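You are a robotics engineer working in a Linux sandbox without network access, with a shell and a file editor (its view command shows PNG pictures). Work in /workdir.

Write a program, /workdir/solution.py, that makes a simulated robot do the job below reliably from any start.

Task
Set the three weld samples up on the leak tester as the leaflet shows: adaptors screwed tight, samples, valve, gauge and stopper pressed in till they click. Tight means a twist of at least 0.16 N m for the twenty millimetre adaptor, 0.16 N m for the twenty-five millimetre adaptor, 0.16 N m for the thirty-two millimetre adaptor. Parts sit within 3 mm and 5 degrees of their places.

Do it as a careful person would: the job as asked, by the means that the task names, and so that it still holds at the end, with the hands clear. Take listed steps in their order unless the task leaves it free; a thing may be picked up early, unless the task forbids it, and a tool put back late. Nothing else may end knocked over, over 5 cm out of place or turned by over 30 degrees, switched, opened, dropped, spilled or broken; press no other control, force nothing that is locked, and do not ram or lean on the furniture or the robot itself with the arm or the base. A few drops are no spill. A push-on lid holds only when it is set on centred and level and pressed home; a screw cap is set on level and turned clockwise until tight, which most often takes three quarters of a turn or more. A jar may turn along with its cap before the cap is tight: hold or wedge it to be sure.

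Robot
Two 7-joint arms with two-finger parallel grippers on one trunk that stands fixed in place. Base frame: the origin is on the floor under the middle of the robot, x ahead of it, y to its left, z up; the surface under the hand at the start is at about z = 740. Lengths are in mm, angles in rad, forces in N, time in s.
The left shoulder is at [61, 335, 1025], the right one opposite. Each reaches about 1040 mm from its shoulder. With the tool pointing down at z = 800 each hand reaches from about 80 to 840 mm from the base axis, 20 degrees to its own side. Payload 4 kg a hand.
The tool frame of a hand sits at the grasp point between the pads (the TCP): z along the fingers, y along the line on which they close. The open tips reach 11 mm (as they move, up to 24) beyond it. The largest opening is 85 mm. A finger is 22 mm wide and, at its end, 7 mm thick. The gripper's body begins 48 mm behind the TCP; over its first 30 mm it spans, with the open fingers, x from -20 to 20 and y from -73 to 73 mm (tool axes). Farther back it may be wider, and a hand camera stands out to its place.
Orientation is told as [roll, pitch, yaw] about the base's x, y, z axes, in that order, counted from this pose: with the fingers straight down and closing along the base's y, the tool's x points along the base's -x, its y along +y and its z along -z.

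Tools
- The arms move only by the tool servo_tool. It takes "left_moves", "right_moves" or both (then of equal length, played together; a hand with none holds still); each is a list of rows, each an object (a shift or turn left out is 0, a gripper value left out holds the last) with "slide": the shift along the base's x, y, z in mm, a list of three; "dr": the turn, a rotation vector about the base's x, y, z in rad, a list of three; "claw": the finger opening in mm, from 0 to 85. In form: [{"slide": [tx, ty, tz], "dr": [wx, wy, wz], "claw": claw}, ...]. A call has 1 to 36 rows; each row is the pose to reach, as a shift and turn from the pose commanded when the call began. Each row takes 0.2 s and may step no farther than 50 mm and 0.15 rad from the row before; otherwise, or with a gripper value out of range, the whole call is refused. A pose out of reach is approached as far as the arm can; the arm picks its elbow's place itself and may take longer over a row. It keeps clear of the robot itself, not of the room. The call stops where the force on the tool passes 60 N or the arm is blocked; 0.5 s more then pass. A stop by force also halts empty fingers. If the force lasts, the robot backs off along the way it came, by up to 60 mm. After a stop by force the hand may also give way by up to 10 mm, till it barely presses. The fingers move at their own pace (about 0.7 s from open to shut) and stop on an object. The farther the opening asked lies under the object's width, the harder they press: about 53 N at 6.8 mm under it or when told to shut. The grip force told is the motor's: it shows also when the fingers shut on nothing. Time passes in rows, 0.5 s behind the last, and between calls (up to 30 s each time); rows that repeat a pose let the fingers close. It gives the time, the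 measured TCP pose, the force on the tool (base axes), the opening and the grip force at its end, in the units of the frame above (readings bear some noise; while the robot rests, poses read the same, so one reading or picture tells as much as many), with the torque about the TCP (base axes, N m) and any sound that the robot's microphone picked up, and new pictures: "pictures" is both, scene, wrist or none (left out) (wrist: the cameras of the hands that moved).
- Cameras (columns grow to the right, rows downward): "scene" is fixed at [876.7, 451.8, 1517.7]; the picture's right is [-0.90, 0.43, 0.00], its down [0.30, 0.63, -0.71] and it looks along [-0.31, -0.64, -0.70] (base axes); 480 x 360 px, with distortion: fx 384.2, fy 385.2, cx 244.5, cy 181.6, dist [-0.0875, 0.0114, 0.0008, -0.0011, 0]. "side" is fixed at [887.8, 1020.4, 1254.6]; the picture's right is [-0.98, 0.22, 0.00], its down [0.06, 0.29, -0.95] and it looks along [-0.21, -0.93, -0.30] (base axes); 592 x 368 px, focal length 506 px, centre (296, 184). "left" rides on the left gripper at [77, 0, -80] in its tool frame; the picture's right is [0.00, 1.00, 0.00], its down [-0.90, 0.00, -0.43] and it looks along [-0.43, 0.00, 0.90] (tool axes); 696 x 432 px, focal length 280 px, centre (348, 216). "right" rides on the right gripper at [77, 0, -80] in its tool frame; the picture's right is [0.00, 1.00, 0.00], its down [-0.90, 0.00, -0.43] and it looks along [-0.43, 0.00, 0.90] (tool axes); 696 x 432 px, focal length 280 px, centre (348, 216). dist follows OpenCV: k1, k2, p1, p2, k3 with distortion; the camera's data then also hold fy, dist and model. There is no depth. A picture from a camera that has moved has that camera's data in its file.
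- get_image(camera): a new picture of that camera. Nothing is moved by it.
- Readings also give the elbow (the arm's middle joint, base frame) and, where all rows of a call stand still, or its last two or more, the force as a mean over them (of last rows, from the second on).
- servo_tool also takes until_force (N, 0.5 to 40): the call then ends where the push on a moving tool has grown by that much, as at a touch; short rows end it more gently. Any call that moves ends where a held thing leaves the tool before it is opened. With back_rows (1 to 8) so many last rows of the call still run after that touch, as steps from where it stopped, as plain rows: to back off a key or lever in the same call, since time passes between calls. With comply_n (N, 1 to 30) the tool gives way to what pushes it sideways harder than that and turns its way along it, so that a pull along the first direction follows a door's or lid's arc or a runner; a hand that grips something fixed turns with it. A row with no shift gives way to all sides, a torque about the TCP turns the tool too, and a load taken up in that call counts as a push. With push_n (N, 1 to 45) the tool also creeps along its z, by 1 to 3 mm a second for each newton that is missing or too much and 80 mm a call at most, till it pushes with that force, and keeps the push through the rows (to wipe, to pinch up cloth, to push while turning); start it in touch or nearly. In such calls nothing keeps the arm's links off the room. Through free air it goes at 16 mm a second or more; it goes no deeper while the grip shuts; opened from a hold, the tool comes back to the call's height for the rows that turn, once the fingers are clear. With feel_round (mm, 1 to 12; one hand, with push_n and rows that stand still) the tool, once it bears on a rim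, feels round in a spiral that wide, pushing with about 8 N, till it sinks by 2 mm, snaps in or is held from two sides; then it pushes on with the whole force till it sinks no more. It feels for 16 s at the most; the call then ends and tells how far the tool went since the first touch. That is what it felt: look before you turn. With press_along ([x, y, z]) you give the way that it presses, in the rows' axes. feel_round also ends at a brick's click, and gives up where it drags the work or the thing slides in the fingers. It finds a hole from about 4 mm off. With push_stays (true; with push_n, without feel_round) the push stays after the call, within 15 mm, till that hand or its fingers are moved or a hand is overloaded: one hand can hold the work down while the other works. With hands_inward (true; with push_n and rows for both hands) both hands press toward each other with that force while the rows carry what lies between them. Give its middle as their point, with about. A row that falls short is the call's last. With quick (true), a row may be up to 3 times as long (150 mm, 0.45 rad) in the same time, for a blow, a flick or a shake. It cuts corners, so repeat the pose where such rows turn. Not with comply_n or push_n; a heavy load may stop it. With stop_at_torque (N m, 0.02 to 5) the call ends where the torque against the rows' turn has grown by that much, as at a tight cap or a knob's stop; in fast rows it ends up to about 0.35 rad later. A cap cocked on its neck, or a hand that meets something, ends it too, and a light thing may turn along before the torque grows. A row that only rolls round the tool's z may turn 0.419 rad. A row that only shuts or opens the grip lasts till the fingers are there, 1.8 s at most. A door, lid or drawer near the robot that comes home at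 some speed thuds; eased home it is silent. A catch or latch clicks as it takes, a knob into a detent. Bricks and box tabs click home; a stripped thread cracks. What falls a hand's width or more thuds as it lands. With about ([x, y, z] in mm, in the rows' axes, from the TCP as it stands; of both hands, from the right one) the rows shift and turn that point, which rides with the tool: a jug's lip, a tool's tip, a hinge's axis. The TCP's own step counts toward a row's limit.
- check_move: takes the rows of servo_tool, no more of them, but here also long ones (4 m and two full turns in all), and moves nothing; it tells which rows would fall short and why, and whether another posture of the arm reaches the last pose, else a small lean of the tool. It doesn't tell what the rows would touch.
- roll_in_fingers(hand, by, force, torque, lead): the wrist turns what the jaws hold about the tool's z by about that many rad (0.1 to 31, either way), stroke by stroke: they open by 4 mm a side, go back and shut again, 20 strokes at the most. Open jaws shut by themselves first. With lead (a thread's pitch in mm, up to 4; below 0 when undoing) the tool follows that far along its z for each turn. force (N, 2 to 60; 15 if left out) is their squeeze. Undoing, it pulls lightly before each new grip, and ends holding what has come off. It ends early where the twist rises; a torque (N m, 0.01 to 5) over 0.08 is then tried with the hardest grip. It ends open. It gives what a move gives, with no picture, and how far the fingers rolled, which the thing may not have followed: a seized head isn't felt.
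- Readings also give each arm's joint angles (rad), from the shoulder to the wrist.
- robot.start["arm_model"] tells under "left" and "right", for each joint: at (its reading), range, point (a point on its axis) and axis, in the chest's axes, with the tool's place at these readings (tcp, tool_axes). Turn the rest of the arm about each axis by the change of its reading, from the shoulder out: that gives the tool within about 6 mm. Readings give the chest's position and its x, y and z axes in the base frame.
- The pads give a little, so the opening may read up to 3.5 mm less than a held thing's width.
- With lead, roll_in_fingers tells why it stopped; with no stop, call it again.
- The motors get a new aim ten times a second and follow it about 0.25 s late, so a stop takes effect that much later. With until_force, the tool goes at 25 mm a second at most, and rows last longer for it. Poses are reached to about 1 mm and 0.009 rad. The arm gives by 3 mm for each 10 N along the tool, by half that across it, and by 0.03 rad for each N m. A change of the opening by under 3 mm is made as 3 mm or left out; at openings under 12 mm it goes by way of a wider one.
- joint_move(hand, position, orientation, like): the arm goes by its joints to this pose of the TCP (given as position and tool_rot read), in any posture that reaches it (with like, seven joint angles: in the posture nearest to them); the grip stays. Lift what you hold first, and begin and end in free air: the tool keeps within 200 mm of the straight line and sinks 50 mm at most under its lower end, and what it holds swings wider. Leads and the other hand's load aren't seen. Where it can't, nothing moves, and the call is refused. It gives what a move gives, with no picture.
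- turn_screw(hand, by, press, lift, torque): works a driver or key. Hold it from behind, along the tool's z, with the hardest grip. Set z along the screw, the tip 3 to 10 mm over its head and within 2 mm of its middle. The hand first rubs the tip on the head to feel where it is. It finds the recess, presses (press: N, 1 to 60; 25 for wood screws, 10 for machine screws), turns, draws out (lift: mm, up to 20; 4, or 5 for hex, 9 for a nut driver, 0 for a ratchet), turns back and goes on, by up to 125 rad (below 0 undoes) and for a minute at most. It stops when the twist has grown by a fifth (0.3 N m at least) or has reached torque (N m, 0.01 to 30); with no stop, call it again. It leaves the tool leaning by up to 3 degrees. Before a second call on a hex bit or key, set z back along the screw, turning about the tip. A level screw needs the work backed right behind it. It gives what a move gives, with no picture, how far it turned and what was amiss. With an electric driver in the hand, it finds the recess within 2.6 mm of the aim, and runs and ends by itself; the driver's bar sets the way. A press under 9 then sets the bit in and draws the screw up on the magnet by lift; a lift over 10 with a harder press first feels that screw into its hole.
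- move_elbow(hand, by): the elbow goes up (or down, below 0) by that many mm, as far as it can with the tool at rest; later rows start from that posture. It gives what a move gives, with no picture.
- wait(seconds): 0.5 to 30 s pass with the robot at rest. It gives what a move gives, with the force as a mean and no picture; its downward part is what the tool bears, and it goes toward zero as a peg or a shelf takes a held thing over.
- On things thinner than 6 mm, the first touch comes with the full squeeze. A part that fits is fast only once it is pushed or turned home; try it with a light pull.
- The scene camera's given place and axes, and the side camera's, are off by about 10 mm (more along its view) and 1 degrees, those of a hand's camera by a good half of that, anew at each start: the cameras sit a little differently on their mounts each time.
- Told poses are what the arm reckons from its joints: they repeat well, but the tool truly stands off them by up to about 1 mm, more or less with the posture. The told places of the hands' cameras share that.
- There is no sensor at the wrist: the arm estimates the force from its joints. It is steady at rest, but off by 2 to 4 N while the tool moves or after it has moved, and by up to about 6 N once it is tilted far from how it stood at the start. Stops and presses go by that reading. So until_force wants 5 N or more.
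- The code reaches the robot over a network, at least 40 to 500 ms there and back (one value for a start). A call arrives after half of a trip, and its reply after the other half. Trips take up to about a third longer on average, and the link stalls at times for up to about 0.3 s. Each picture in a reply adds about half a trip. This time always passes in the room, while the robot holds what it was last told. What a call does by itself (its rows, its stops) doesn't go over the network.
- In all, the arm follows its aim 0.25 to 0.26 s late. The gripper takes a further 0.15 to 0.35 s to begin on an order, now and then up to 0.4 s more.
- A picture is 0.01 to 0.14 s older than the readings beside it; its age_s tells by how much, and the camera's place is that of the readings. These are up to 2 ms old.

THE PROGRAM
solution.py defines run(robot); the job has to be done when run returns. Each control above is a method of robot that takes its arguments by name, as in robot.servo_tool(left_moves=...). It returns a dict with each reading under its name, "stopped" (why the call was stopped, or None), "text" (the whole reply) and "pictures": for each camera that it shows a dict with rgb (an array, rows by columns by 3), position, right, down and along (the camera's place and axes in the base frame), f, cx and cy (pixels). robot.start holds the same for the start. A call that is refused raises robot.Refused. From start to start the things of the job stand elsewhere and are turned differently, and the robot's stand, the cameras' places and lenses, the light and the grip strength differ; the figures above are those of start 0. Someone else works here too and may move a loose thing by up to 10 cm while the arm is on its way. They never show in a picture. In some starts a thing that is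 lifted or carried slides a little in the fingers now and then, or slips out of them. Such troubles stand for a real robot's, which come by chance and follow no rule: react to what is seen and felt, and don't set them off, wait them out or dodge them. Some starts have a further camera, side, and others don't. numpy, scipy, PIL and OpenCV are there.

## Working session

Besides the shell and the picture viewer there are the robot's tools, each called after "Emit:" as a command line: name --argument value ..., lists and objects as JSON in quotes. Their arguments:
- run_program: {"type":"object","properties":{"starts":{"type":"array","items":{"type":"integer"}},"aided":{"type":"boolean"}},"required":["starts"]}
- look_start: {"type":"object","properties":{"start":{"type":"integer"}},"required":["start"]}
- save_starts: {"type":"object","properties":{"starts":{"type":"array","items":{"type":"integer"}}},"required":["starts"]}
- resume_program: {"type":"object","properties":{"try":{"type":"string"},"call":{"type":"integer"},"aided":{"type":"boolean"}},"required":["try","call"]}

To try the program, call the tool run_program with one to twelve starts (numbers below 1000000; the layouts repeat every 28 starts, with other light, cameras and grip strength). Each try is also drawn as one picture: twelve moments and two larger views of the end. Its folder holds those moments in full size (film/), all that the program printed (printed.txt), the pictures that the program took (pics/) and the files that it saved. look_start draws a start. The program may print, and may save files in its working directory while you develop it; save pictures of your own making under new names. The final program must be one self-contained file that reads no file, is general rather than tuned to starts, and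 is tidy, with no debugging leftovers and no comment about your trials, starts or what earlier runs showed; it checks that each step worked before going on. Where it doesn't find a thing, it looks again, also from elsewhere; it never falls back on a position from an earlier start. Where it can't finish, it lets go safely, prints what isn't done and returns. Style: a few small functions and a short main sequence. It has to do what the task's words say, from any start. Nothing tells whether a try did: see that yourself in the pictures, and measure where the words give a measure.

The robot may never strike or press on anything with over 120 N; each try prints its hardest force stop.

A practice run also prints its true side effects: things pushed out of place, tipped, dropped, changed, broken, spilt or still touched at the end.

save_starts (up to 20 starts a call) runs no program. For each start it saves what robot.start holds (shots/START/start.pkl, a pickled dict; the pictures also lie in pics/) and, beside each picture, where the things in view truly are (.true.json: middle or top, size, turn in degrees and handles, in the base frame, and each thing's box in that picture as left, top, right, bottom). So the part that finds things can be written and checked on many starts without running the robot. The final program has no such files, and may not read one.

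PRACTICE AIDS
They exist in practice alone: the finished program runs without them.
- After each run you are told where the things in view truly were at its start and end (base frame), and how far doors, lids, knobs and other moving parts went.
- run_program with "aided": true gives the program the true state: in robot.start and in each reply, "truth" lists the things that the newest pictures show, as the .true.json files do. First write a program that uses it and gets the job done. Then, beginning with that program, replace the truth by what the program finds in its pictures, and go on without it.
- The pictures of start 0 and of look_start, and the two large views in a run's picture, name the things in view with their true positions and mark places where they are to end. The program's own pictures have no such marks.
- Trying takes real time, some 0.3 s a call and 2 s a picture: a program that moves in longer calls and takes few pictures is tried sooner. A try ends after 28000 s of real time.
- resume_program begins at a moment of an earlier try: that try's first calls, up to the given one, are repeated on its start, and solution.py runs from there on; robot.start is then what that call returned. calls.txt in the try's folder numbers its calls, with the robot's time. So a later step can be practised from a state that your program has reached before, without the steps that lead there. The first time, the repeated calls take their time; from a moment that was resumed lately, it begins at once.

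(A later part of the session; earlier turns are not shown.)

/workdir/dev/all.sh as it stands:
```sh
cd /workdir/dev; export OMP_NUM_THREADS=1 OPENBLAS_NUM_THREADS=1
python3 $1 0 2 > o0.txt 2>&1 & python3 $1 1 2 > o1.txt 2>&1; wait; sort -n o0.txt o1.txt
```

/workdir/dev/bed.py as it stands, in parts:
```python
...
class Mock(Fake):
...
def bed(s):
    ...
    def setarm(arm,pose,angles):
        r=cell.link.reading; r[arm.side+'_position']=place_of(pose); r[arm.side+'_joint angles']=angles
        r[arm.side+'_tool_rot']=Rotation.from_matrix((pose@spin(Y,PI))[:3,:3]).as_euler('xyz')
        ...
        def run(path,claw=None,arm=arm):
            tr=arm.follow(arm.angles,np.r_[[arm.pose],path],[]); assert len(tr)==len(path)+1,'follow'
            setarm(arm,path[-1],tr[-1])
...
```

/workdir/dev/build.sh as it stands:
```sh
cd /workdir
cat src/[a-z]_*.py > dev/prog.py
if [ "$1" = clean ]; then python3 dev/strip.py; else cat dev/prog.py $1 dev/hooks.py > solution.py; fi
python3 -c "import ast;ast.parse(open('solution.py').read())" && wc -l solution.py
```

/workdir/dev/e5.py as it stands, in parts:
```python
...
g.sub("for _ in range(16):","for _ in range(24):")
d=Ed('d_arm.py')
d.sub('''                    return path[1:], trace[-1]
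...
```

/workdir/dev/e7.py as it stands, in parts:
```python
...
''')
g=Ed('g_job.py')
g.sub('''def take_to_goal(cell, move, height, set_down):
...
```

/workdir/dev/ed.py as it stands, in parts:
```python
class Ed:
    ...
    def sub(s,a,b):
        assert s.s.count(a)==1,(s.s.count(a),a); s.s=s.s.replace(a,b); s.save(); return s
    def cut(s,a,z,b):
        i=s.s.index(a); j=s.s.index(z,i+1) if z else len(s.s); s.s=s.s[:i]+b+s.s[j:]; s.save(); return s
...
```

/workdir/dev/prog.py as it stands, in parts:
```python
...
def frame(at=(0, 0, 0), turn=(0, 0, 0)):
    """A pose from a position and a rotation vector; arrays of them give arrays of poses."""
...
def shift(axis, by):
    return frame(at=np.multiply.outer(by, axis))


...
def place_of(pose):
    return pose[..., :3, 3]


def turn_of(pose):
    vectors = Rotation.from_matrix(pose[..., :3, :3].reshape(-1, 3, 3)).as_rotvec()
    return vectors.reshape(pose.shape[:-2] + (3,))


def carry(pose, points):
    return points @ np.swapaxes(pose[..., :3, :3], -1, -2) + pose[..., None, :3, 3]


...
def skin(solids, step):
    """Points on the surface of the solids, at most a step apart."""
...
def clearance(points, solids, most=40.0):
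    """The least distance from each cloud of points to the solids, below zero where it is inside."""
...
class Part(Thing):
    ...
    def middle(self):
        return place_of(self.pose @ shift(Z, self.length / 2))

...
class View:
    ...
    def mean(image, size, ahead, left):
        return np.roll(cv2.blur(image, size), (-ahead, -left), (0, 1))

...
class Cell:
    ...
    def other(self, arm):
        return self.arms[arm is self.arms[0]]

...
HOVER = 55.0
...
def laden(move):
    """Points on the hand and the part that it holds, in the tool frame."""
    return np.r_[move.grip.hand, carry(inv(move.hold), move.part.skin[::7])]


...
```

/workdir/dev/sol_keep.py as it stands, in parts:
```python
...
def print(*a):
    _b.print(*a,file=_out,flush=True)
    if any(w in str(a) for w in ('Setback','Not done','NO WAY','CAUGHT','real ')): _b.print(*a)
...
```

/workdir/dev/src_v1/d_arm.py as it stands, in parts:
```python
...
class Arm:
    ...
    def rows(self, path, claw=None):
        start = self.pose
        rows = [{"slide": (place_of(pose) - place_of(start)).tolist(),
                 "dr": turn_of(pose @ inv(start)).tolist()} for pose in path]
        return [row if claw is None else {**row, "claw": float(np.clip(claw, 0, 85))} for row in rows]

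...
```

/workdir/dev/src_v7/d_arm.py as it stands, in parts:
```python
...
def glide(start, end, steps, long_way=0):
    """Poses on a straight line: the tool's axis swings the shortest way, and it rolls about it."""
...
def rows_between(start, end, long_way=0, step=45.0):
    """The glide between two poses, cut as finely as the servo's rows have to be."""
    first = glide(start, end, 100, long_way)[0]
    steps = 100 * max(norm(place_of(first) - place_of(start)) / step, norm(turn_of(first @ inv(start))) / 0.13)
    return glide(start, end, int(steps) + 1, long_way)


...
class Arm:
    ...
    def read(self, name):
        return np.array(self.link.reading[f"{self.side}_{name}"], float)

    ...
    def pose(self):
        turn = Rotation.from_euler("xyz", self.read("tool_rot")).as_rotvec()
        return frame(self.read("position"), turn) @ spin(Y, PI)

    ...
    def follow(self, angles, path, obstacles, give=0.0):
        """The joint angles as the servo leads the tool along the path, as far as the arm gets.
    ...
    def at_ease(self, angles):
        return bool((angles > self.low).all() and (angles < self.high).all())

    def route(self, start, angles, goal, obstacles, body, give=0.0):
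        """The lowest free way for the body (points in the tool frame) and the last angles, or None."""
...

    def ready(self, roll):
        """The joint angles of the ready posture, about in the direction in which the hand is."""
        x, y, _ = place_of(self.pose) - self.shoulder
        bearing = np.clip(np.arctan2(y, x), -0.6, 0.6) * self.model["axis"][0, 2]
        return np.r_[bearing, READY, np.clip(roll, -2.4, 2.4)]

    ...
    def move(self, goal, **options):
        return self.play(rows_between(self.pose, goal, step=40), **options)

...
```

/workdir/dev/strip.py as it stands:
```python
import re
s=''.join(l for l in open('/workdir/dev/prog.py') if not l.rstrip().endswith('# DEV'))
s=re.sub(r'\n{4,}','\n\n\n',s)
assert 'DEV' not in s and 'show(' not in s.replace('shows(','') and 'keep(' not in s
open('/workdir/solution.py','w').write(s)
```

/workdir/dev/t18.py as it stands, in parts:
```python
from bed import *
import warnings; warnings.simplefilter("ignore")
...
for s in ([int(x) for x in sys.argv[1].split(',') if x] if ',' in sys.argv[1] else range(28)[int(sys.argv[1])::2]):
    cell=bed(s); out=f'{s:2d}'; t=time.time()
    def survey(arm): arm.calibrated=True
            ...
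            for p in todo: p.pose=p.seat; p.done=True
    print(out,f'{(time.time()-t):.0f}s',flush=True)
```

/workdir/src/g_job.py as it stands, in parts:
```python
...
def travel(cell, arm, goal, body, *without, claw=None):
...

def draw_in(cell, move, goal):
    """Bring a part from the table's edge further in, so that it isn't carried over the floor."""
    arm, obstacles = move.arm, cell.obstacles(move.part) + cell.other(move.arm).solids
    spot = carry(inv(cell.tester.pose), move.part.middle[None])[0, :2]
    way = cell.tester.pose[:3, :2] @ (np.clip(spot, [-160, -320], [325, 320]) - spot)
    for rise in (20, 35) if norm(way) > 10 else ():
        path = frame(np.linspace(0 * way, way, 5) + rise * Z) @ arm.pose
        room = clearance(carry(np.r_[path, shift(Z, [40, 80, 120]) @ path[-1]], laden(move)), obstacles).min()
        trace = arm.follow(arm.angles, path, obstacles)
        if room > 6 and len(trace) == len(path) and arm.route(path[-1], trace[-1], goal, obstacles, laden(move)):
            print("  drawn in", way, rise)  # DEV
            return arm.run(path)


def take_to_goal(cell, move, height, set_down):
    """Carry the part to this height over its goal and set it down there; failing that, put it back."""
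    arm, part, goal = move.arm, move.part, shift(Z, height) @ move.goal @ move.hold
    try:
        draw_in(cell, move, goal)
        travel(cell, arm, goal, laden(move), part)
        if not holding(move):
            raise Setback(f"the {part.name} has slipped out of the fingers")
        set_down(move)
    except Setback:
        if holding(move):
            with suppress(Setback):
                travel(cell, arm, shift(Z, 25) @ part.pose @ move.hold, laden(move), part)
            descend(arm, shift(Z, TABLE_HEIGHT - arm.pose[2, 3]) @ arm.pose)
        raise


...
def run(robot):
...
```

```bash
cd /workdir/dev; sh build.sh; sh all.sh t18.py
```

```text
1573 solution.py
 0 a25R0:0.2(0,0) a20R0:0.3(0,0) DRAG-a32R:6.0(52,52)[-51 -21] | CLR-a32L0:3.1(50,50) a32L0:0.6(16,16) | CLR-gauR0:2.3(9,9) ; | s25L0:1.0(11,75) | Pr0 s32R0:0.7(35,50) Pr0 s20R0:3.1(18,75) Pr9 gauR0:1.8(36,60) Pr0 | valL1:2.0(29,60) | Pr9 stoR1:1.1(16,16) Pr0 8s
 1 a25R0:0.1(0,0) a32R0:0.1(0,0) a20R0:0.7(16,16) DRAG-gauR:2.2(0,0)[35  0] CLR-gauR0:3.1(21,21) CLR-valR0:3.3(15,15) ; | s25L0:1.0(26,60) Pl17 | s32R0:1.2(10,75) Pr0 s20R0:1.1(25,60) Pr9 gauR0:1.8(21,75) Pr0 valR1:2.3(14,75) Pr17 stoR1:0.8(0,0) Pr0 9s
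 2 a25R0:0.3(8,8) a32R0:0.7(16,16) a20R0:0.3(0,0) DRAG-valR:2.1(9,9)[14 23] | CLR-valL0:2.8(15,15) ; s25L0:1.4(11,75) Pl9 s32L0:1.2(18,75) Pl17 s20L0:1.5(5,90) Pl0 | | gauL0:2.9(6,90) Pl9 valL1:2.1(14,75) Pl0 | stoR1:1.3(16,16) Pr0 8s
 3 a25L0:0.8(16,16) a32L0:0.1(0,0) a20L0:0.1(0,0) DRAG-s32L:0.8(9,9)[-39  19] DRAG-s20L:2.1(26,26)[-27   4] CLR-gauL2:2.7(24,24) ; s25L0:1.5(11,75) Pl0 s32L0:1.1(25,60) Pl0 s20L0:2.4(18,75) Pl9 gauL0:2.4(36,60) Pl9 | valR1:2.5(14,75) | Pl9 stoL1:0.8(0,0) Pl0 7s
 4 a25R0:0.5(0,0) a32R0:0.5(16,16) a20R0:0.3(8,8) DRAG-s25R:1.2(17,17)[16 22] DRAG-gauR:1.7(0,0)[50  0] CLR-gauR0:2.1(9,9) DRAG-valR:0.8(0,0)[-2 30] ; | s25L0:1.1(26,60) Pl9 s32L0:1.2(35,50) Pl17 s20L0:2.5(18,75) Pl0 | gauR0:2.0(36,60) Pr9 valR1:2.6(15,90) Pr9 stoR1:0.8(0,0) Pr0 8s
 5 a25L0:0.1(0,0) a32L0:0.1(0,0) a20L0:0.2(0,0) DRAG-s32L:4.0(52,52)[-30  21] DRAG-s32L:3.1(52,52)[-33  14] DRAG-gauL:1.7(9,9)[-25  25] CLR-gauL0:3.1(24,24) CLR-valL0:2.4(14,14) ; s25L0:1.4(4,90) Pl0 s32L0:2.2(38,50) Pl0 s20L0:1.4(5,90) Pl9 | gauR0:1.9(36,60) Pr17 | valL1:1.7(29,60) Pl9 stoL1:1.1(16,16) Pl0 9s
 6 a25R0:0.3(0,0) a32R0:0.3(8,8) a20R0:0.1(0,0) ; s25R0:2.9(18,75) Pr0 s32R0:1.7(38,50) Pr0 | s20L0:3.0(16,90) Pl0 gauL0:3.8(21,75) gauL1:0.3(0,0) Pl0 valL1:2.1(1,90) Pl0 stoL1:1.1(0,0) Pl0 6s
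 7 a25R0:0.5(16,16) a32R0:0.1(0,0) a20R0:0.9(16,16) | CLR-s20L0:4.3(38,38) ; s25L0:1.6(4,90) Pl9 s32L0:1.2(18,75) Pl9 s20L0:1.1(25,60) Pl17 | gauR0:1.8(21,75) Pr17 valR1:2.8(1,90) | Pl17 stoL1:1.1(8,8) Pl9 8s
 8 a25L0:0.1(0,0) a32L0:0.1(0,0) a20L0:0.1(0,0) CLR-s32L0:1.7(10,10) ; s25L0:1.1(11,75) Pl0 s32L0:0.7(45,40) Pl0 s20L0:2.3(5,90) Pl9 gauL0:4.1(6,90) gauL1:0.4(16,16) Pl9 valL1:2.1(1,90) Pl9 stoL1:1.1(16,16) Pl0 8s
 9 a25L0:0.5(0,0) a32L0:0.3(0,0) a20L0:0.6(16,16) CLR-gauL2:2.4(21,21) CLR-valL0:4.7(31,31) ; s25L0:1.1(26,60) Pl0 s32L0:0.7(45,40) Pl0 s20L0:0.2(16,16) Pl0 gauL0:3.8(21,75) gauL1:0.3(0,0) Pl0 valL1:1.7(29,60) Pl0 stoL1:2.2(16,16) Pl0 6s
10 a25L0:0.2(0,0) a32L0:0.3(8,8) a20L0:0.1(0,0) ; s25L0:1.0(26,60) Pl0 s32L0:1.3(35,50) Pl0 s20L0:1.3(25,60) Pl0 | gauR0:3.6(36,60) gauR1:0.3(0,0) Pr0 | valL1:1.8(14,75) Pl0 stoL1:1.5(16,16) Pl0 7s
11 a32L0:0.1(0,0) a20L0:0.2(0,0) CLR-a25L0:3.1(60,60) a25L0:0.1(0,0) DRAG-s32L:1.9(17,17)[35  9] CLR-s32L1:3.3(25,25) DRAG-s20L:1.1(17,17)[40 -2] ; s25L0:0.9(46,40) Pl0 s32L0:0.7(45,40) Pl0 s20L0:2.2(16,90) Pl9 gauL0:3.0(36,60) Pl9 valL1:2.1(1,90) Pl9 stoL1:1.1(16,16) Pl0 9s
12 a25R0:0.3(0,0) a32R0:0.1(0,0) a20R0:0.5(16,16) ; s25R0:0.9(46,40) Pr9 | s32L0:0.7(45,40) Pl17 s20L0:1.6(5,90) Pl17 valL1:2.5(29,60) Pl17 | gauR0:3.3(36,60) Pr9 stoR1:1.1(8,8) Pr0 6s
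13 a25L0:0.1(0,0) a32L0:0.1(0,0) a20L0:0.3(8,8) CLR-gauL2:3.3(10,9) ; s25L0:1.5(18,75) Pl0 s32L0:1.2(25,60) Pl0 s20L0:2.2(18,75) Pl0 gauL0:3.8(6,90) Pl0 valL1:2.3(14,75) Pl0 | stoR1:0.8(0,0) Pr0 6s
14 a25L0:0.3(0,0) a32L0:0.4(8,8) a20L0:0.3(8,8) ; s25L0:1.9(46,40) Pl0 s32L0:1.5(18,75) Pl0 s20L0:2.6(18,75) Pl0 gauL0:5.1(6,90) gauL1:0.3(0,0) Pl9 stoL1:1.4(16,16) Pl0 CLR-valL0:3.7(46,46) valL1:3.0(15,90) Pl0 7s
15 a25R0:0.1(0,0) a32R0:0.3(8,8) a20R0:0.1(0,0) | CLR-s25L1:3.3(16,16) ; s25L0:0.9(36,50) Pl0 s32L0:2.2(38,50) Pl0 s20L0:1.6(10,75) Pl0 | gauR0:4.6(21,75) gauR1:0.3(0,0) Pr0 | valL1:2.2(1,90) Pl0 stoL1:1.1(16,16) Pl0 12s
16 a25L0:0.2(0,0) a32L0:0.3(0,0) a20L0:0.2(0,0) CLR-gauL2:2.6(9,9) ; s25L0:1.7(18,75) Pl0 s32L0:1.7(25,60) Pl0 s20L0:1.1(10,75) Pl0 gauL0:3.7(36,60) gauL1:0.3(0,0) Pl0 valL1:1.8(39,50) Pl0 stoL1:0.8(0,0) Pl0 6s
17 a25L0:0.1(0,0) a32L0:0.8(16,16) a20L0:0.3(8,8) DRAG-s32L:1.0(0,0)[-5 60] | CLR-gauR2:5.4(24,24) | CLR-valL1:2.7(29,29) ; s25L0:2.5(16,90) Pl0 s32L0:1.8(25,60) Pl0 s20L0:1.2(14,75) Pl0 gauL0:3.4(36,60) gauL1:0.3(0,0) Pl0 valL1:1.7(29,60) Pl0 stoL1:0.8(0,0) Pl0 17s
18 a25L0:1.1(16,16) a32L0:0.1(0,0) a20L0:0.4(8,8) CLR-valL0:2.7(20,20) ; s25L0:2.1(16,90) Pl9 s32L0:0.8(25,60) Pl9 s20L0:2.9(18,75) Pl17 | gauR0:1.8(21,75) Pr17 valR1:2.3(14,75) | Pl17 | stoR1:1.6(16,16) Pr0 5s
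19 a25L0:0.3(0,0) a32L0:0.2(0,0) a20L0:0.1(0,0) DRAG-s20L:0.9(0,0)[45 -3] DRAG-gauL:1.3(0,0)[-32  32] CLR-gauL0:1.6(9,9) CLR-valL0:2.2(1,1) ; s25L0:1.9(16,90) Pl0 s32L0:1.2(10,75) Pl0 s20L0:1.1(7,75) Pl0 gauL0:3.4(36,60) gauL1:0.3(0,0) Pl0 valL1:1.7(29,60) Pl0 stoL1:0.8(0,0) Pl0 11s
20 a25R0:0.3(0,0) a32R0:0.1(0,0) a20R0:0.7(16,16) | CLR-gauL2:3.7(24,24) ; | s25R0:2.0(26,60) Pr0 s32R0:1.1(18,75) Pr0 | s20L0:1.2(25,60) Pl0 gauL0:3.9(36,60) gauL1:0.3(0,0) Pl0 | valR1:2.1(49,40) Pr0 stoR1:1.1(16,16) Pr0 10s
21 a25L0:0.6(16,16) a32L0:0.3(0,0) a20L0:0.5(16,16) CLR-gauL2:2.8(21,21) CLR-valL0:2.4(1,1) ; s25L0:2.2(18,75) Pl0 s32L0:1.7(25,60) Pl0 s20L0:3.3(16,90) Pl0 gauL0:3.5(36,60) gauL1:0.3(0,0) Pl0 valL1:1.7(29,60) Pl0 stoL1:1.8(16,16) Pl0 7s
22 a25R0:0.1(0,0) a32R0:0.1(0,0) a20R0:0.2(0,0) | CLR-s32L0:1.3(20,20) | CLR-gauR2:2.8(9,9) CLR-valR0:2.0(14,14) ; | s25L0:1.5(4,90) | Pr0 s32R0:1.0(10,75) Pr0 s20R0:2.0(35,50) Pr9 gauR0:1.8(36,60) Pr0 valR1:2.1(1,90) Pr9 stoR1:1.1(16,16) Pr0 14s
23 a25L0:0.4(8,8) a32L0:0.3(8,8) a20L0:0.1(0,0) DRAG-valL:0.9(0,0)[  2 -36] ; s25L0:1.7(16,90) Pl0 s32L0:2.2(18,75) Pl0 s20L0:1.1(25,60) Pl9 | gauR0:3.1(6,90) Pr17 | valL1:2.1(14,75) Pl9 stoL1:0.8(0,0) Pl0 7s
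24 a25L0:0.1(0,0) a32L0:0.5(16,16) a20L0:0.9(16,16) CLR-s20L1:3.9(35,35) CLR-gauL2:2.5(21,21) DRAG-valL:1.7(9,9)[ 35 -10] ; s25L0:1.0(26,60) Pl0 s32L0:1.9(25,60) Pl0 s20L0:1.5(45,40) Pl0 gauL0:3.5(21,75) gauL1:0.3(0,0) Pl0 valL1:3.0(15,90) Pl0 stoL1:0.8(0,0) Pl0 8s
25 a25L0:0.1(0,0) a32L0:0.9(16,16) a20L0:0.3(8,8) CLR-s32L0:2.1(20,20) ; s25L0:2.2(18,75) Pl0 s32L0:0.8(25,60) Pl0 s20L0:1.1(10,75) Pl9 gauL0:3.7(6,90) gauL1:0.3(8,8) Pl9 valL1:2.0(14,75) Pl9 | stoR1:1.5(8,8) Pr0 7s
26 a25L0:0.1(0,0) a32L0:0.1(0,0) a20L0:0.2(0,0) DRAG-s32L:2.0(34,34)[-33 -12] CLR-s32L0:3.0(29,29) CLR-valL0:1.7(1,1) ; s25L0:1.0(11,75) Pl0 s32L0:0.7(35,50) Pl0 s20L0:1.5(5,90) Pl9 | gauR0:2.1(21,75) Pr17 | valL1:1.7(29,60) Pl9 stoL1:0.9(0,0) Pl0 11s
27 a32L0:0.2(0,0) a20L0:0.6(16,16) DRAG-a25L:0.6(9,9)[ 8 18] a25L0:0.4(0,0) CLR-gauL2:2.6(6,6) ; s25L0:1.0(36,50) Pl0 s32L0:2.3(5,90) Pl0 s20L0:1.9(5,90) Pl0 gauL0:3.5(36,60) gauL1:0.3(0,0) Pl0 valL1:3.0(15,90) Pl0 stoL1:1.4(0,0) Pl0 8s
```

```bash
cd /workdir/dev; cp -r ../src src_v8; cat > e8.py <<'EOF'
from ed import Ed
Ed('d_arm.py').sub('''    def ready(self, roll):''','''    def skim(self, goal, obstacles, body):
        """A way to over the goal on which the body rises only where it has to and the last angles, or None."""
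        lifts = np.arange(0, 270, 10)
        for long_way in (0, 1):
            path = np.r_[[self.pose], rows_between(self.pose, goal, long_way, 20)]
            path[:, 2, 3], rows = min(path[0, 2, 3], goal[2, 3]), np.arange(len(path))
            tight = clearance(carry(shift(Z, lifts[:, None]) @ path, body), obstacles, 20) < 20
            ramps = (tight.T * lifts).max(1) + 10 - 20 * np.maximum(abs(rows - rows[:, None]) - 1, 0)
            path = shift(Z, ramps.max(1)) @ path
            path = np.r_[rows_between(self.pose, path[0], step=20), path[1:]]
            trace = self.follow(self.angles, path, obstacles)
            if not tight[-1].any() and len(trace) == len(path) and self.at_ease(trace[-1]):
                return path, trace[-1]
        return None

    def ready(self, roll):''')
Ed('g_job.py').cut('def draw_in(','def take_to_goal(','''def transport(cell, move, goal):
    """Carry a sample low all the way, for it rolls far if it falls; lift nothing high at the table's edge."""
    arm, body, obstacles = move.arm, laden(move), cell.obstacles(move.part) + cell.other(move.arm).solids
    way = isinstance(move.part, Sample) and arm.skim(goal, obstacles, body)
    print("  skim", bool(way), way and (way[0][:, 2, 3] - arm.pose[2, 3]).round())  # DEV
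    if way:
        return arm.run(np.r_[way[0], rows_between(way[0][-1], goal)])
    spot = carry(inv(cell.tester.pose), move.part.middle[None])[0, :2]
    inward = cell.tester.pose[:3, :2] @ (np.clip(spot, [-160, -320], [325, 320]) - spot)
    way = norm(inward) > 10 and arm.skim(frame(inward) @ arm.pose, obstacles, body)
    if way and arm.route(way[0][-1], way[1], goal, obstacles, body):
        print("  drawn in", inward, (way[0][:, 2, 3] - arm.pose[2, 3]).round())  # DEV
        arm.run(way[0])
    return travel(cell, arm, goal, body, move.part)


''').sub('''        draw_in(cell, move, goal)
        travel(cell, arm, goal, laden(move), part)
''','''        transport(cell, move, goal)
''')
EOF
python3 e8.py; sh build.sh
cat > t62.py <<'EOF'
"""how often is there a skim for samples, and how does it run"""
import bed as B
from bed import *
import re
src=open('t18.py').read()
old=B.act
def act(cell,m):
    arm,part=m.arm,m.part
    if m.grip in part.grips and not part.in_mouth:
        keep=dict(cell.link.reading); pick=part.pose@m.hold
        w=arm.route(arm.pose,arm.angles,shift(Z,HOVER)@pick,cell.obstacles(),m.grip.hand)
        tr=arm.follow(w[1],np.r_[rows_between(shift(Z,HOVER)@pick,pick),[pick]],[]); cell.setarm(arm,pick,tr[-1])
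        fitting=m.goal[2,3]>745 and abs(m.goal[2,2])>.99 and norm(place_of(m.goal)-place_of(part.seat))<3
        goal=shift(Z,part.depth+14 if fitting else 20)@m.goal@m.hold
        log=[]; run=arm.run
        def spy(path,claw=None):
            full=np.r_[[arm.pose],path]
            d=norm(np.diff(place_of(full),axis=0),axis=1).max(); a=norm(turn_of(full[1:]@inv(full[:-1])),axis=1).max()
            assert d<48 and a<0.145,(d,a)
            log.append(path); run(path,claw)
        arm.run=spy; t=time.time()
        try: transport(cell,m,goal); ok='ok'
        except Setback as e: ok='SETBACK'
        arm.run=run
        if log:
            path=np.concatenate(log); pts=carry(path@inv(m.hold),part.skin[::5]); low=pts[...,2].min(1)-740
            mid=carry(inv(cell.tester.pose),pts.mean(1)); edge=np.minimum(mid[:,0]+225,385-abs(mid[:,1]))
            fine=np.concatenate([glide(a,b,3) for a,b in zip(log[0][2:-2],log[0][3:-1])]) if len(log[0])>6 else log[0][-1:]
            room=clearance(carry(fine,laden(m)),cell.obstacles(part)).min()
            sk=isinstance(part,Sample) and len(log)==1 and norm(np.diff(place_of(path[:-2]),axis=0),axis=1).max()<30
            print(cur[0],cell.key[part],'fit' if fitting else 'clr',ok,'SKIM' if sk else 'IN' if len(log)==2 else 'up','rows',len(path),'edge0 %.0f'%edge[0],'edge@low>50 %.0f'%(edge[low>50].min() if (low>50).any() else 999),'maxlow %.0f room %.0f %.1fs'%(low.max(),room,time.time()-t),flush=True)
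        else: print(cur[0],cell.key[part],ok)
        cell.link.reading=keep
    old(cell,m)
cur=[0]
exec(src.replace('from bed import *','').replace('cell=bed(s);','cur[0]=s; cell=bed(s);').replace("    print(out,f'{(time.time()-t):.0f}s',flush=True)",''))
EOF
sh all.sh t62.py > t62.txt; grep -c . t62.txt; grep " s[23]" t62.txt | awk '{print $3,$4,$5}' | sort | uniq -c; grep " s[23]" t62.txt | head -100; grep -v " s[23]" t62.txt | awk '{print $3,$4,$5}' | sort | uniq -c
```

```text
1589 solution.py
281
      5 clr ok SKIM
      5 fit ok IN
     66 fit ok SKIM
      4 fit ok up
0 s20 fit ok SKIM rows 29 edge0 181 edge@low>50 203 maxlow 99 room 21 0.2s
0 s25 fit ok SKIM rows 24 edge0 45 edge@low>50 71 maxlow 90 room 22 0.1s
0 s32 fit ok SKIM rows 20 edge0 76 edge@low>50 76 maxlow 161 room 22 0.1s
1 s20 fit ok SKIM rows 35 edge0 86 edge@low>50 131 maxlow 100 room 21 0.2s
1 s25 fit ok IN rows 31 edge0 44 edge@low>50 66 maxlow 170 room 21 0.4s
1 s32 fit ok SKIM rows 32 edge0 123 edge@low>50 123 maxlow 174 room 19 0.2s
2 s20 fit ok SKIM rows 40 edge0 61 edge@low>50 154 maxlow 91 room 20 0.1s
2 s25 fit ok SKIM rows 39 edge0 86 edge@low>50 110 maxlow 96 room 17 0.2s
2 s32 fit ok IN rows 31 edge0 35 edge@low>50 68 maxlow 162 room 20 0.5s
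3 s20 fit ok SKIM rows 17 edge0 223 edge@low>50 223 maxlow 92 room 22 0.1s
3 s25 fit ok SKIM rows 16 edge0 75 edge@low>50 75 maxlow 93 room 23 0.1s
3 s32 fit ok SKIM rows 21 edge0 153 edge@low>50 153 maxlow 150 room 20 0.1s
4 s20 fit ok SKIM rows 17 edge0 81 edge@low>50 184 maxlow 95 room 25 0.0s
4 s25 fit ok SKIM rows 18 edge0 274 edge@low>50 225 maxlow 102 room 21 0.1s
4 s32 fit ok SKIM rows 27 edge0 153 edge@low>50 153 maxlow 172 room 10 0.1s
5 s20 fit ok SKIM rows 24 edge0 73 edge@low>50 161 maxlow 98 room 21 0.1s
5 s25 fit ok SKIM rows 21 edge0 75 edge@low>50 147 maxlow 92 room 20 0.1s
5 s32 fit ok SKIM rows 34 edge0 84 edge@low>50 84 maxlow 173 room 16 0.3s
6 s20 fit ok SKIM rows 18 edge0 289 edge@low>50 225 maxlow 98 room 23 0.1s
6 s25 fit ok SKIM rows 19 edge0 185 edge@low>50 185 maxlow 90 room 20 0.1s
6 s32 fit ok SKIM rows 27 edge0 71 edge@low>50 106 maxlow 166 room 20 0.1s
7 s20 clr ok SKIM rows 45 edge0 120 edge@low>50 120 maxlow 61 room 20 0.2s
7 s20 fit ok SKIM rows 30 edge0 72 edge@low>50 131 maxlow 97 room 21 0.2s
7 s25 fit ok SKIM rows 19 edge0 149 edge@low>50 149 maxlow 97 room 16 0.1s
7 s32 fit ok SKIM rows 38 edge0 54 edge@low>50 135 maxlow 177 room 22 0.4s
8 s20 fit ok SKIM rows 19 edge0 132 edge@low>50 132 maxlow 139 room 25 0.1s
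8 s25 fit ok SKIM rows 20 edge0 140 edge@low>50 157 maxlow 98 room 24 0.1s
8 s32 clr ok SKIM rows 43 edge0 226 edge@low>50 116 maxlow 89 room 20 0.2s
8 s32 fit ok up rows 24 edge0 99 edge@low>50 99 maxlow 168 room 31 0.3s
9 s20 fit ok SKIM rows 45 edge0 274 edge@low>50 225 maxlow 173 room 13 0.2s
9 s25 fit ok SKIM rows 36 edge0 88 edge@low>50 149 maxlow 115 room 20 0.3s
9 s32 fit ok SKIM rows 30 edge0 68 edge@low>50 68 maxlow 168 room 22 0.2s
10 s20 fit ok SKIM rows 15 edge0 37 edge@low>50 146 maxlow 96 room 26 0.1s
10 s25 fit ok SKIM rows 26 edge0 255 edge@low>50 225 maxlow 96 room 23 0.1s
10 s32 fit ok SKIM rows 30 edge0 44 edge@low>50 128 maxlow 173 room 23 0.5s
11 s20 fit ok SKIM rows 18 edge0 240 edge@low>50 225 maxlow 98 room 23 0.1s
11 s25 fit ok IN rows 27 edge0 41 edge@low>50 58 maxlow 170 room 21 0.3s
11 s32 clr ok SKIM rows 38 edge0 289 edge@low>50 170 maxlow 96 room 19 0.2s
11 s32 fit ok up rows 24 edge0 99 edge@low>50 99 maxlow 168 room 31 0.2s
12 s20 fit ok SKIM rows 17 edge0 73 edge@low>50 167 maxlow 98 room 24 0.0s
12 s25 fit ok SKIM rows 29 edge0 85 edge@low>50 154 maxlow 90 room 22 0.2s
12 s32 fit ok SKIM rows 26 edge0 84 edge@low>50 159 maxlow 174 room 22 0.1s
13 s20 fit ok SKIM rows 20 edge0 134 edge@low>50 134 maxlow 92 room 19 0.0s
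13 s25 fit ok SKIM rows 38 edge0 224 edge@low>50 209 maxlow 97 room 20 0.2s
13 s32 fit ok SKIM rows 20 edge0 93 edge@low>50 99 maxlow 133 room 21 0.1s
14 s20 fit ok SKIM rows 24 edge0 81 edge@low>50 177 maxlow 89 room 21 0.1s
14 s25 fit ok SKIM rows 15 edge0 101 edge@low>50 143 maxlow 97 room 23 0.1s
14 s32 fit ok SKIM rows 21 edge0 252 edge@low>50 225 maxlow 156 room 20 0.1s
15 s20 fit ok SKIM rows 32 edge0 131 edge@low>50 141 maxlow 93 room 21 0.1s
15 s25 clr ok SKIM rows 33 edge0 126 edge@low>50 94 maxlow 200 room 12 0.1s
15 s25 fit ok SKIM rows 16 edge0 59 edge@low>50 108 maxlow 96 room 23 0.1s
15 s32 fit ok SKIM rows 22 edge0 285 edge@low>50 225 maxlow 156 room 22 0.1s
16 s20 fit ok SKIM rows 34 edge0 56 edge@low>50 178 maxlow 96 room 22 0.1s
16 s25 fit ok IN rows 28 edge0 34 edge@low>50 60 maxlow 165 room 21 0.6s
16 s32 fit ok SKIM rows 39 edge0 196 edge@low>50 202 maxlow 162 room 21 0.4s
17 s20 fit ok SKIM rows 35 edge0 203 edge@low>50 203 maxlow 97 room 20 0.1s
17 s25 fit ok SKIM rows 24 edge0 59 edge@low>50 59 maxlow 105 room 21 0.1s
17 s32 fit ok SKIM rows 23 edge0 277 edge@low>50 225 maxlow 179 room 18 0.1s
18 s20 fit ok SKIM rows 30 edge0 269 edge@low>50 225 maxlow 94 room 21 0.1s
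18 s25 fit ok SKIM rows 20 edge0 148 edge@low>50 148 maxlow 98 room 20 0.1s
18 s32 fit ok IN rows 31 edge0 56 edge@low>50 69 maxlow 217 room 23 0.3s
19 s20 fit ok SKIM rows 19 edge0 244 edge@low>50 225 maxlow 99 room 19 0.0s
19 s25 fit ok SKIM rows 42 edge0 142 edge@low>50 142 maxlow 142 room 10 0.2s
19 s32 fit ok SKIM rows 49 edge0 125 edge@low>50 149 maxlow 176 room 20 0.4s
20 s20 fit ok SKIM rows 17 edge0 127 edge@low>50 127 maxlow 96 room 22 0.1s
20 s25 fit ok up rows 22 edge0 42 edge@low>50 42 maxlow 166 room 40 0.5s
20 s32 fit ok SKIM rows 21 edge0 117 edge@low>50 133 maxlow 98 room 25 0.1s
21 s20 fit ok SKIM rows 19 edge0 57 edge@low>50 161 maxlow 92 room 21 0.1s
21 s25 fit ok SKIM rows 21 edge0 196 edge@low>50 196 maxlow 97 room 19 0.1s
21 s32 fit ok SKIM rows 21 edge0 150 edge@low>50 150 maxlow 159 room 21 0.1s
23 s20 fit ok SKIM rows 18 edge0 110 edge@low>50 156 maxlow 99 room 25 0.1s
23 s25 fit ok SKIM rows 22 edge0 182 edge@low>50 181 maxlow 92 room 22 0.1s
23 s32 fit ok SKIM rows 21 edge0 188 edge@low>50 207 maxlow 169 room 23 0.1s
25 s20 fit ok SKIM rows 39 edge0 72 edge@low>50 139 maxlow 99 room 21 0.2s
25 s25 fit ok SKIM rows 16 edge0 81 edge@low>50 135 maxlow 92 room 20 0.1s
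25 s32 clr ok SKIM rows 17 edge0 201 edge@low>50 143 maxlow 90 room 20 0.1s
25 s32 fit ok SKIM rows 32 edge0 115 edge@low>50 115 maxlow 171 room 22 0.2s
27 s20 fit ok SKIM rows 19 edge0 96 edge@low>50 96 maxlow 97 room 21 0.0s
27 s25 fit ok SKIM rows 22 edge0 23 edge@low>50 159 maxlow 96 room 21 0.1s
27 s32 fit ok up rows 33 edge0 120 edge@low>50 120 maxlow 222 room 40 0.3s
     11   
      1 arm, goal, body,
      1 claw)  
      2 clr ok IN
     22 clr ok up
     21 fit ok IN
    126 fit ok up
      1 import *','').replace('cell=bed(s);','cur[0]=s; cell=bed(s);').replace("
      1 len(tr)==len(path)+1,'follow'  
      1 line 1216, in
      1 line 1278, in
      1 line 1489, in
      2 line 1518, in
      1 line 17, in
      1 line 18, in
      1 line 20, in
      1 line 22, in
      1 line 30, in
      1 line 36, in
      1 ok='ok'  
      2 part, plan_fitting, fit_part)
      1 recent call last):
```

```bash
cd /workdir/dev; grep -h -A22 Traceback o0.txt o1.txt | cut -c1-200; grep -B2 Traceback o0.txt o1.txt
```

```text
Traceback (most recent call last):
  File "/workdir/dev/t62.py", line 36, in <module>
    exec(src.replace('from bed import *','').replace('cell=bed(s);','cur[0]=s; cell=bed(s);').replace("    print(out,f'{(time.time()-t):.0f}s',flush=True)",''))
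    ~~~~^^^^^^^^^^^^^^^^^^^^^^^^^^^^^^^^^^^^^^^^^^^^^^^^^^^^^^^^^^^^^^^^^^^^^^^^^^^^^^^^^^^^^^^^^^^^^^^^^^^^^^^^^^^^^^^^^^^^^^^^^^^^^^^^^^^^^^^^^^^^^^^^^^^^^^^^
  File "<string>", line 30, in <module>
  File "/workdir/dev/prog.py", line 1518, in do_step
    or any(attempt(cell, part, plan_fitting, fit_part) for part in waiting)
       ~~~^^^^^^^^^^^^^^^^^^^^^^^^^^^^^^^^^^^^^^^^^^^^^^^^^^^^^^^^^^^^^^^^^
  File "/workdir/dev/prog.py", line 1518, in <genexpr>
    or any(attempt(cell, part, plan_fitting, fit_part) for part in waiting)
           ~~~~~~~^^^^^^^^^^^^^^^^^^^^^^^^^^^^^^^^^^^^
  File "/workdir/dev/prog.py", line 1489, in attempt
    action(cell, move)
    ~~~~~~^^^^^^^^^^^^
  File "<string>", line 17, in fit_part
  File "/workdir/dev/t62.py", line 22, in act
    try: transport(cell,m,goal); ok='ok'
         ~~~~~~~~~^^^^^^^^^^^^^
  File "/workdir/dev/prog.py", line 1278, in transport
    return travel(cell, arm, goal, body, move.part)
  File "/workdir/dev/prog.py", line 1216, in travel
    return arm.run(way[0], claw)
           ~~~~~~~^^^^^^^^^^^^^^
o0.txt-20 s32 fit ok SKIM rows 21 edge0 117 edge@low>50 133 maxlow 98 room 25 0.1s
o0.txt-20 s20 fit ok SKIM rows 17 edge0 127 edge@low>50 127 maxlow 96 room 22 0.1s
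o0.txt:Traceback (most recent call last):
```

```bash
cd /workdir/dev; sed -i 's/tr=arm.follow(arm.angles,np.r_\[\[arm.pose\],path\],\[\])/tr=arm.follow(arm.angles,np.r_[[arm.pose],path],[],1)/' bed.py
python3 - <<'EOF'
from ed import Ed
Ed('g_job.py').cut('    spot = carry(inv(cell.tester.pose), move.part.middle[None])[0, :2]','    return travel(cell, arm, goal, body','''    spot = carry(inv(cell.tester.pose), move.part.middle[None])[0, :2]
    for margin in (130, 100, 65) if rolls else (65,):
        inward = cell.tester.pose[:3, :2] @ (np.clip(spot, [margin - 225, margin - 385], 385 - margin) - spot)
        way = norm(inward) > 10 and arm.skim(frame(inward) @ arm.pose, obstacles, body)
        if way and arm.route(way[0][-1], way[1], goal, obstacles, body):
            print("  drawn in", inward, (way[0][:, 2, 3] - arm.pose[2, 3]).round())  # DEV
            arm.run(way[0])
            break
''').sub('''    way = isinstance(move.part, Sample) and arm.skim''','''    rolls = isinstance(move.part, Sample)
    way = rolls and arm.skim''')
s=open('t62.py').read()
s=s.replace("'maxlow %.0f","'safe %.0f'%(edge-0.7*low).min(),'maxlow %.0f")
open('t62.py','w').write(s)
EOF
sh build.sh; sh all.sh t62.py > t62.txt;  grep " s[23]" t62.txt | awk '{print $3,$4,$5}' | sort | uniq -c; grep " s[23]" t62.txt | sort -n -k13 | head -30; grep -v " s[23]" t62.txt | awk '{print $3,$4,$5}' | sort | uniq -c
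```

```text
1592 solution.py
      8 clr ok SKIM
      8 fit ok IN
     75 fit ok SKIM
      1 fit ok up
20 s25 fit ok up rows 22 edge0 42 edge@low>50 42 safe -74 maxlow 166 room 40 0.7s
27 s32 fit ok IN rows 36 edge0 120 edge@low>50 134 safe -20 maxlow 222 room 20 0.4s
11 s32 fit ok IN rows 30 edge0 99 edge@low>50 134 safe -19 maxlow 218 room 20 0.3s
8 s32 fit ok IN rows 30 edge0 99 edge@low>50 134 safe -19 maxlow 218 room 20 0.3s
18 s32 fit ok IN rows 34 edge0 56 edge@low>50 134 safe -17 maxlow 217 room 23 0.4s
15 s25 clr ok SKIM rows 33 edge0 126 edge@low>50 94 safe -14 maxlow 200 room 12 0.1s
17 s25 fit ok SKIM rows 24 edge0 59 edge@low>50 59 safe -5 maxlow 105 room 21 0.1s
27 s25 fit ok SKIM rows 22 edge0 23 edge@low>50 159 safe 1 maxlow 96 room 21 0.1s
1 s25 fit ok IN rows 33 edge0 44 edge@low>50 123 safe 4 maxlow 170 room 24 0.3s
11 s25 fit ok IN rows 30 edge0 41 edge@low>50 106 safe 4 maxlow 170 room 21 0.3s
16 s25 fit ok IN rows 31 edge0 34 edge@low>50 125 safe 10 maxlow 165 room 21 0.3s
5 s32 fit ok SKIM rows 34 edge0 84 edge@low>50 84 safe 14 maxlow 173 room 16 0.3s
10 s20 fit ok SKIM rows 15 edge0 37 edge@low>50 146 safe 16 maxlow 96 room 26 0.1s
2 s32 fit ok IN rows 33 edge0 35 edge@low>50 113 safe 20 maxlow 162 room 23 0.3s
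0 s25 fit ok SKIM rows 24 edge0 45 edge@low>50 71 safe 24 maxlow 90 room 22 0.1s
7 s32 fit ok SKIM rows 38 edge0 54 edge@low>50 135 safe 26 maxlow 177 room 22 0.4s
10 s32 fit ok SKIM rows 30 edge0 44 edge@low>50 128 safe 30 maxlow 173 room 23 0.3s
24 s25 fit ok SKIM rows 28 edge0 59 edge@low>50 119 safe 31 maxlow 90 room 20 0.1s
2 s20 fit ok SKIM rows 40 edge0 61 edge@low>50 154 safe 33 maxlow 91 room 20 0.2s
26 s32 clr ok SKIM rows 42 edge0 68 edge@low>50 117 safe 33 maxlow 67 room 20 0.4s
9 s32 fit ok SKIM rows 30 edge0 68 edge@low>50 68 safe 33 maxlow 168 room 22 0.2s
0 s32 fit ok SKIM rows 20 edge0 76 edge@low>50 76 safe 34 maxlow 161 room 22 0.1s
25 s32 fit ok SKIM rows 32 edge0 115 edge@low>50 115 safe 35 maxlow 171 room 22 0.2s
21 s20 fit ok SKIM rows 19 edge0 57 edge@low>50 161 safe 36 maxlow 92 room 21 0.1s
15 s25 fit ok SKIM rows 16 edge0 59 edge@low>50 108 safe 37 maxlow 96 room 23 0.1s
16 s20 fit ok SKIM rows 34 edge0 56 edge@low>50 178 safe 37 maxlow 96 room 22 0.2s
13 s32 fit ok SKIM rows 20 edge0 93 edge@low>50 99 safe 38 maxlow 133 room 21 0.1s
27 s20 fit ok SKIM rows 19 edge0 96 edge@low>50 96 safe 40 maxlow 97 room 21 0.0s
3 s25 fit ok SKIM rows 16 edge0 75 edge@low>50 75 safe 40 maxlow 93 room 23 0.1s
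22 s32 clr ok SKIM rows 20 edge0 62 edge@low>50 87 safe 41 maxlow 61 room 20 0.1s
      2 clr ok IN
     26 clr ok up
     25 fit ok IN
    143 fit ok up
```

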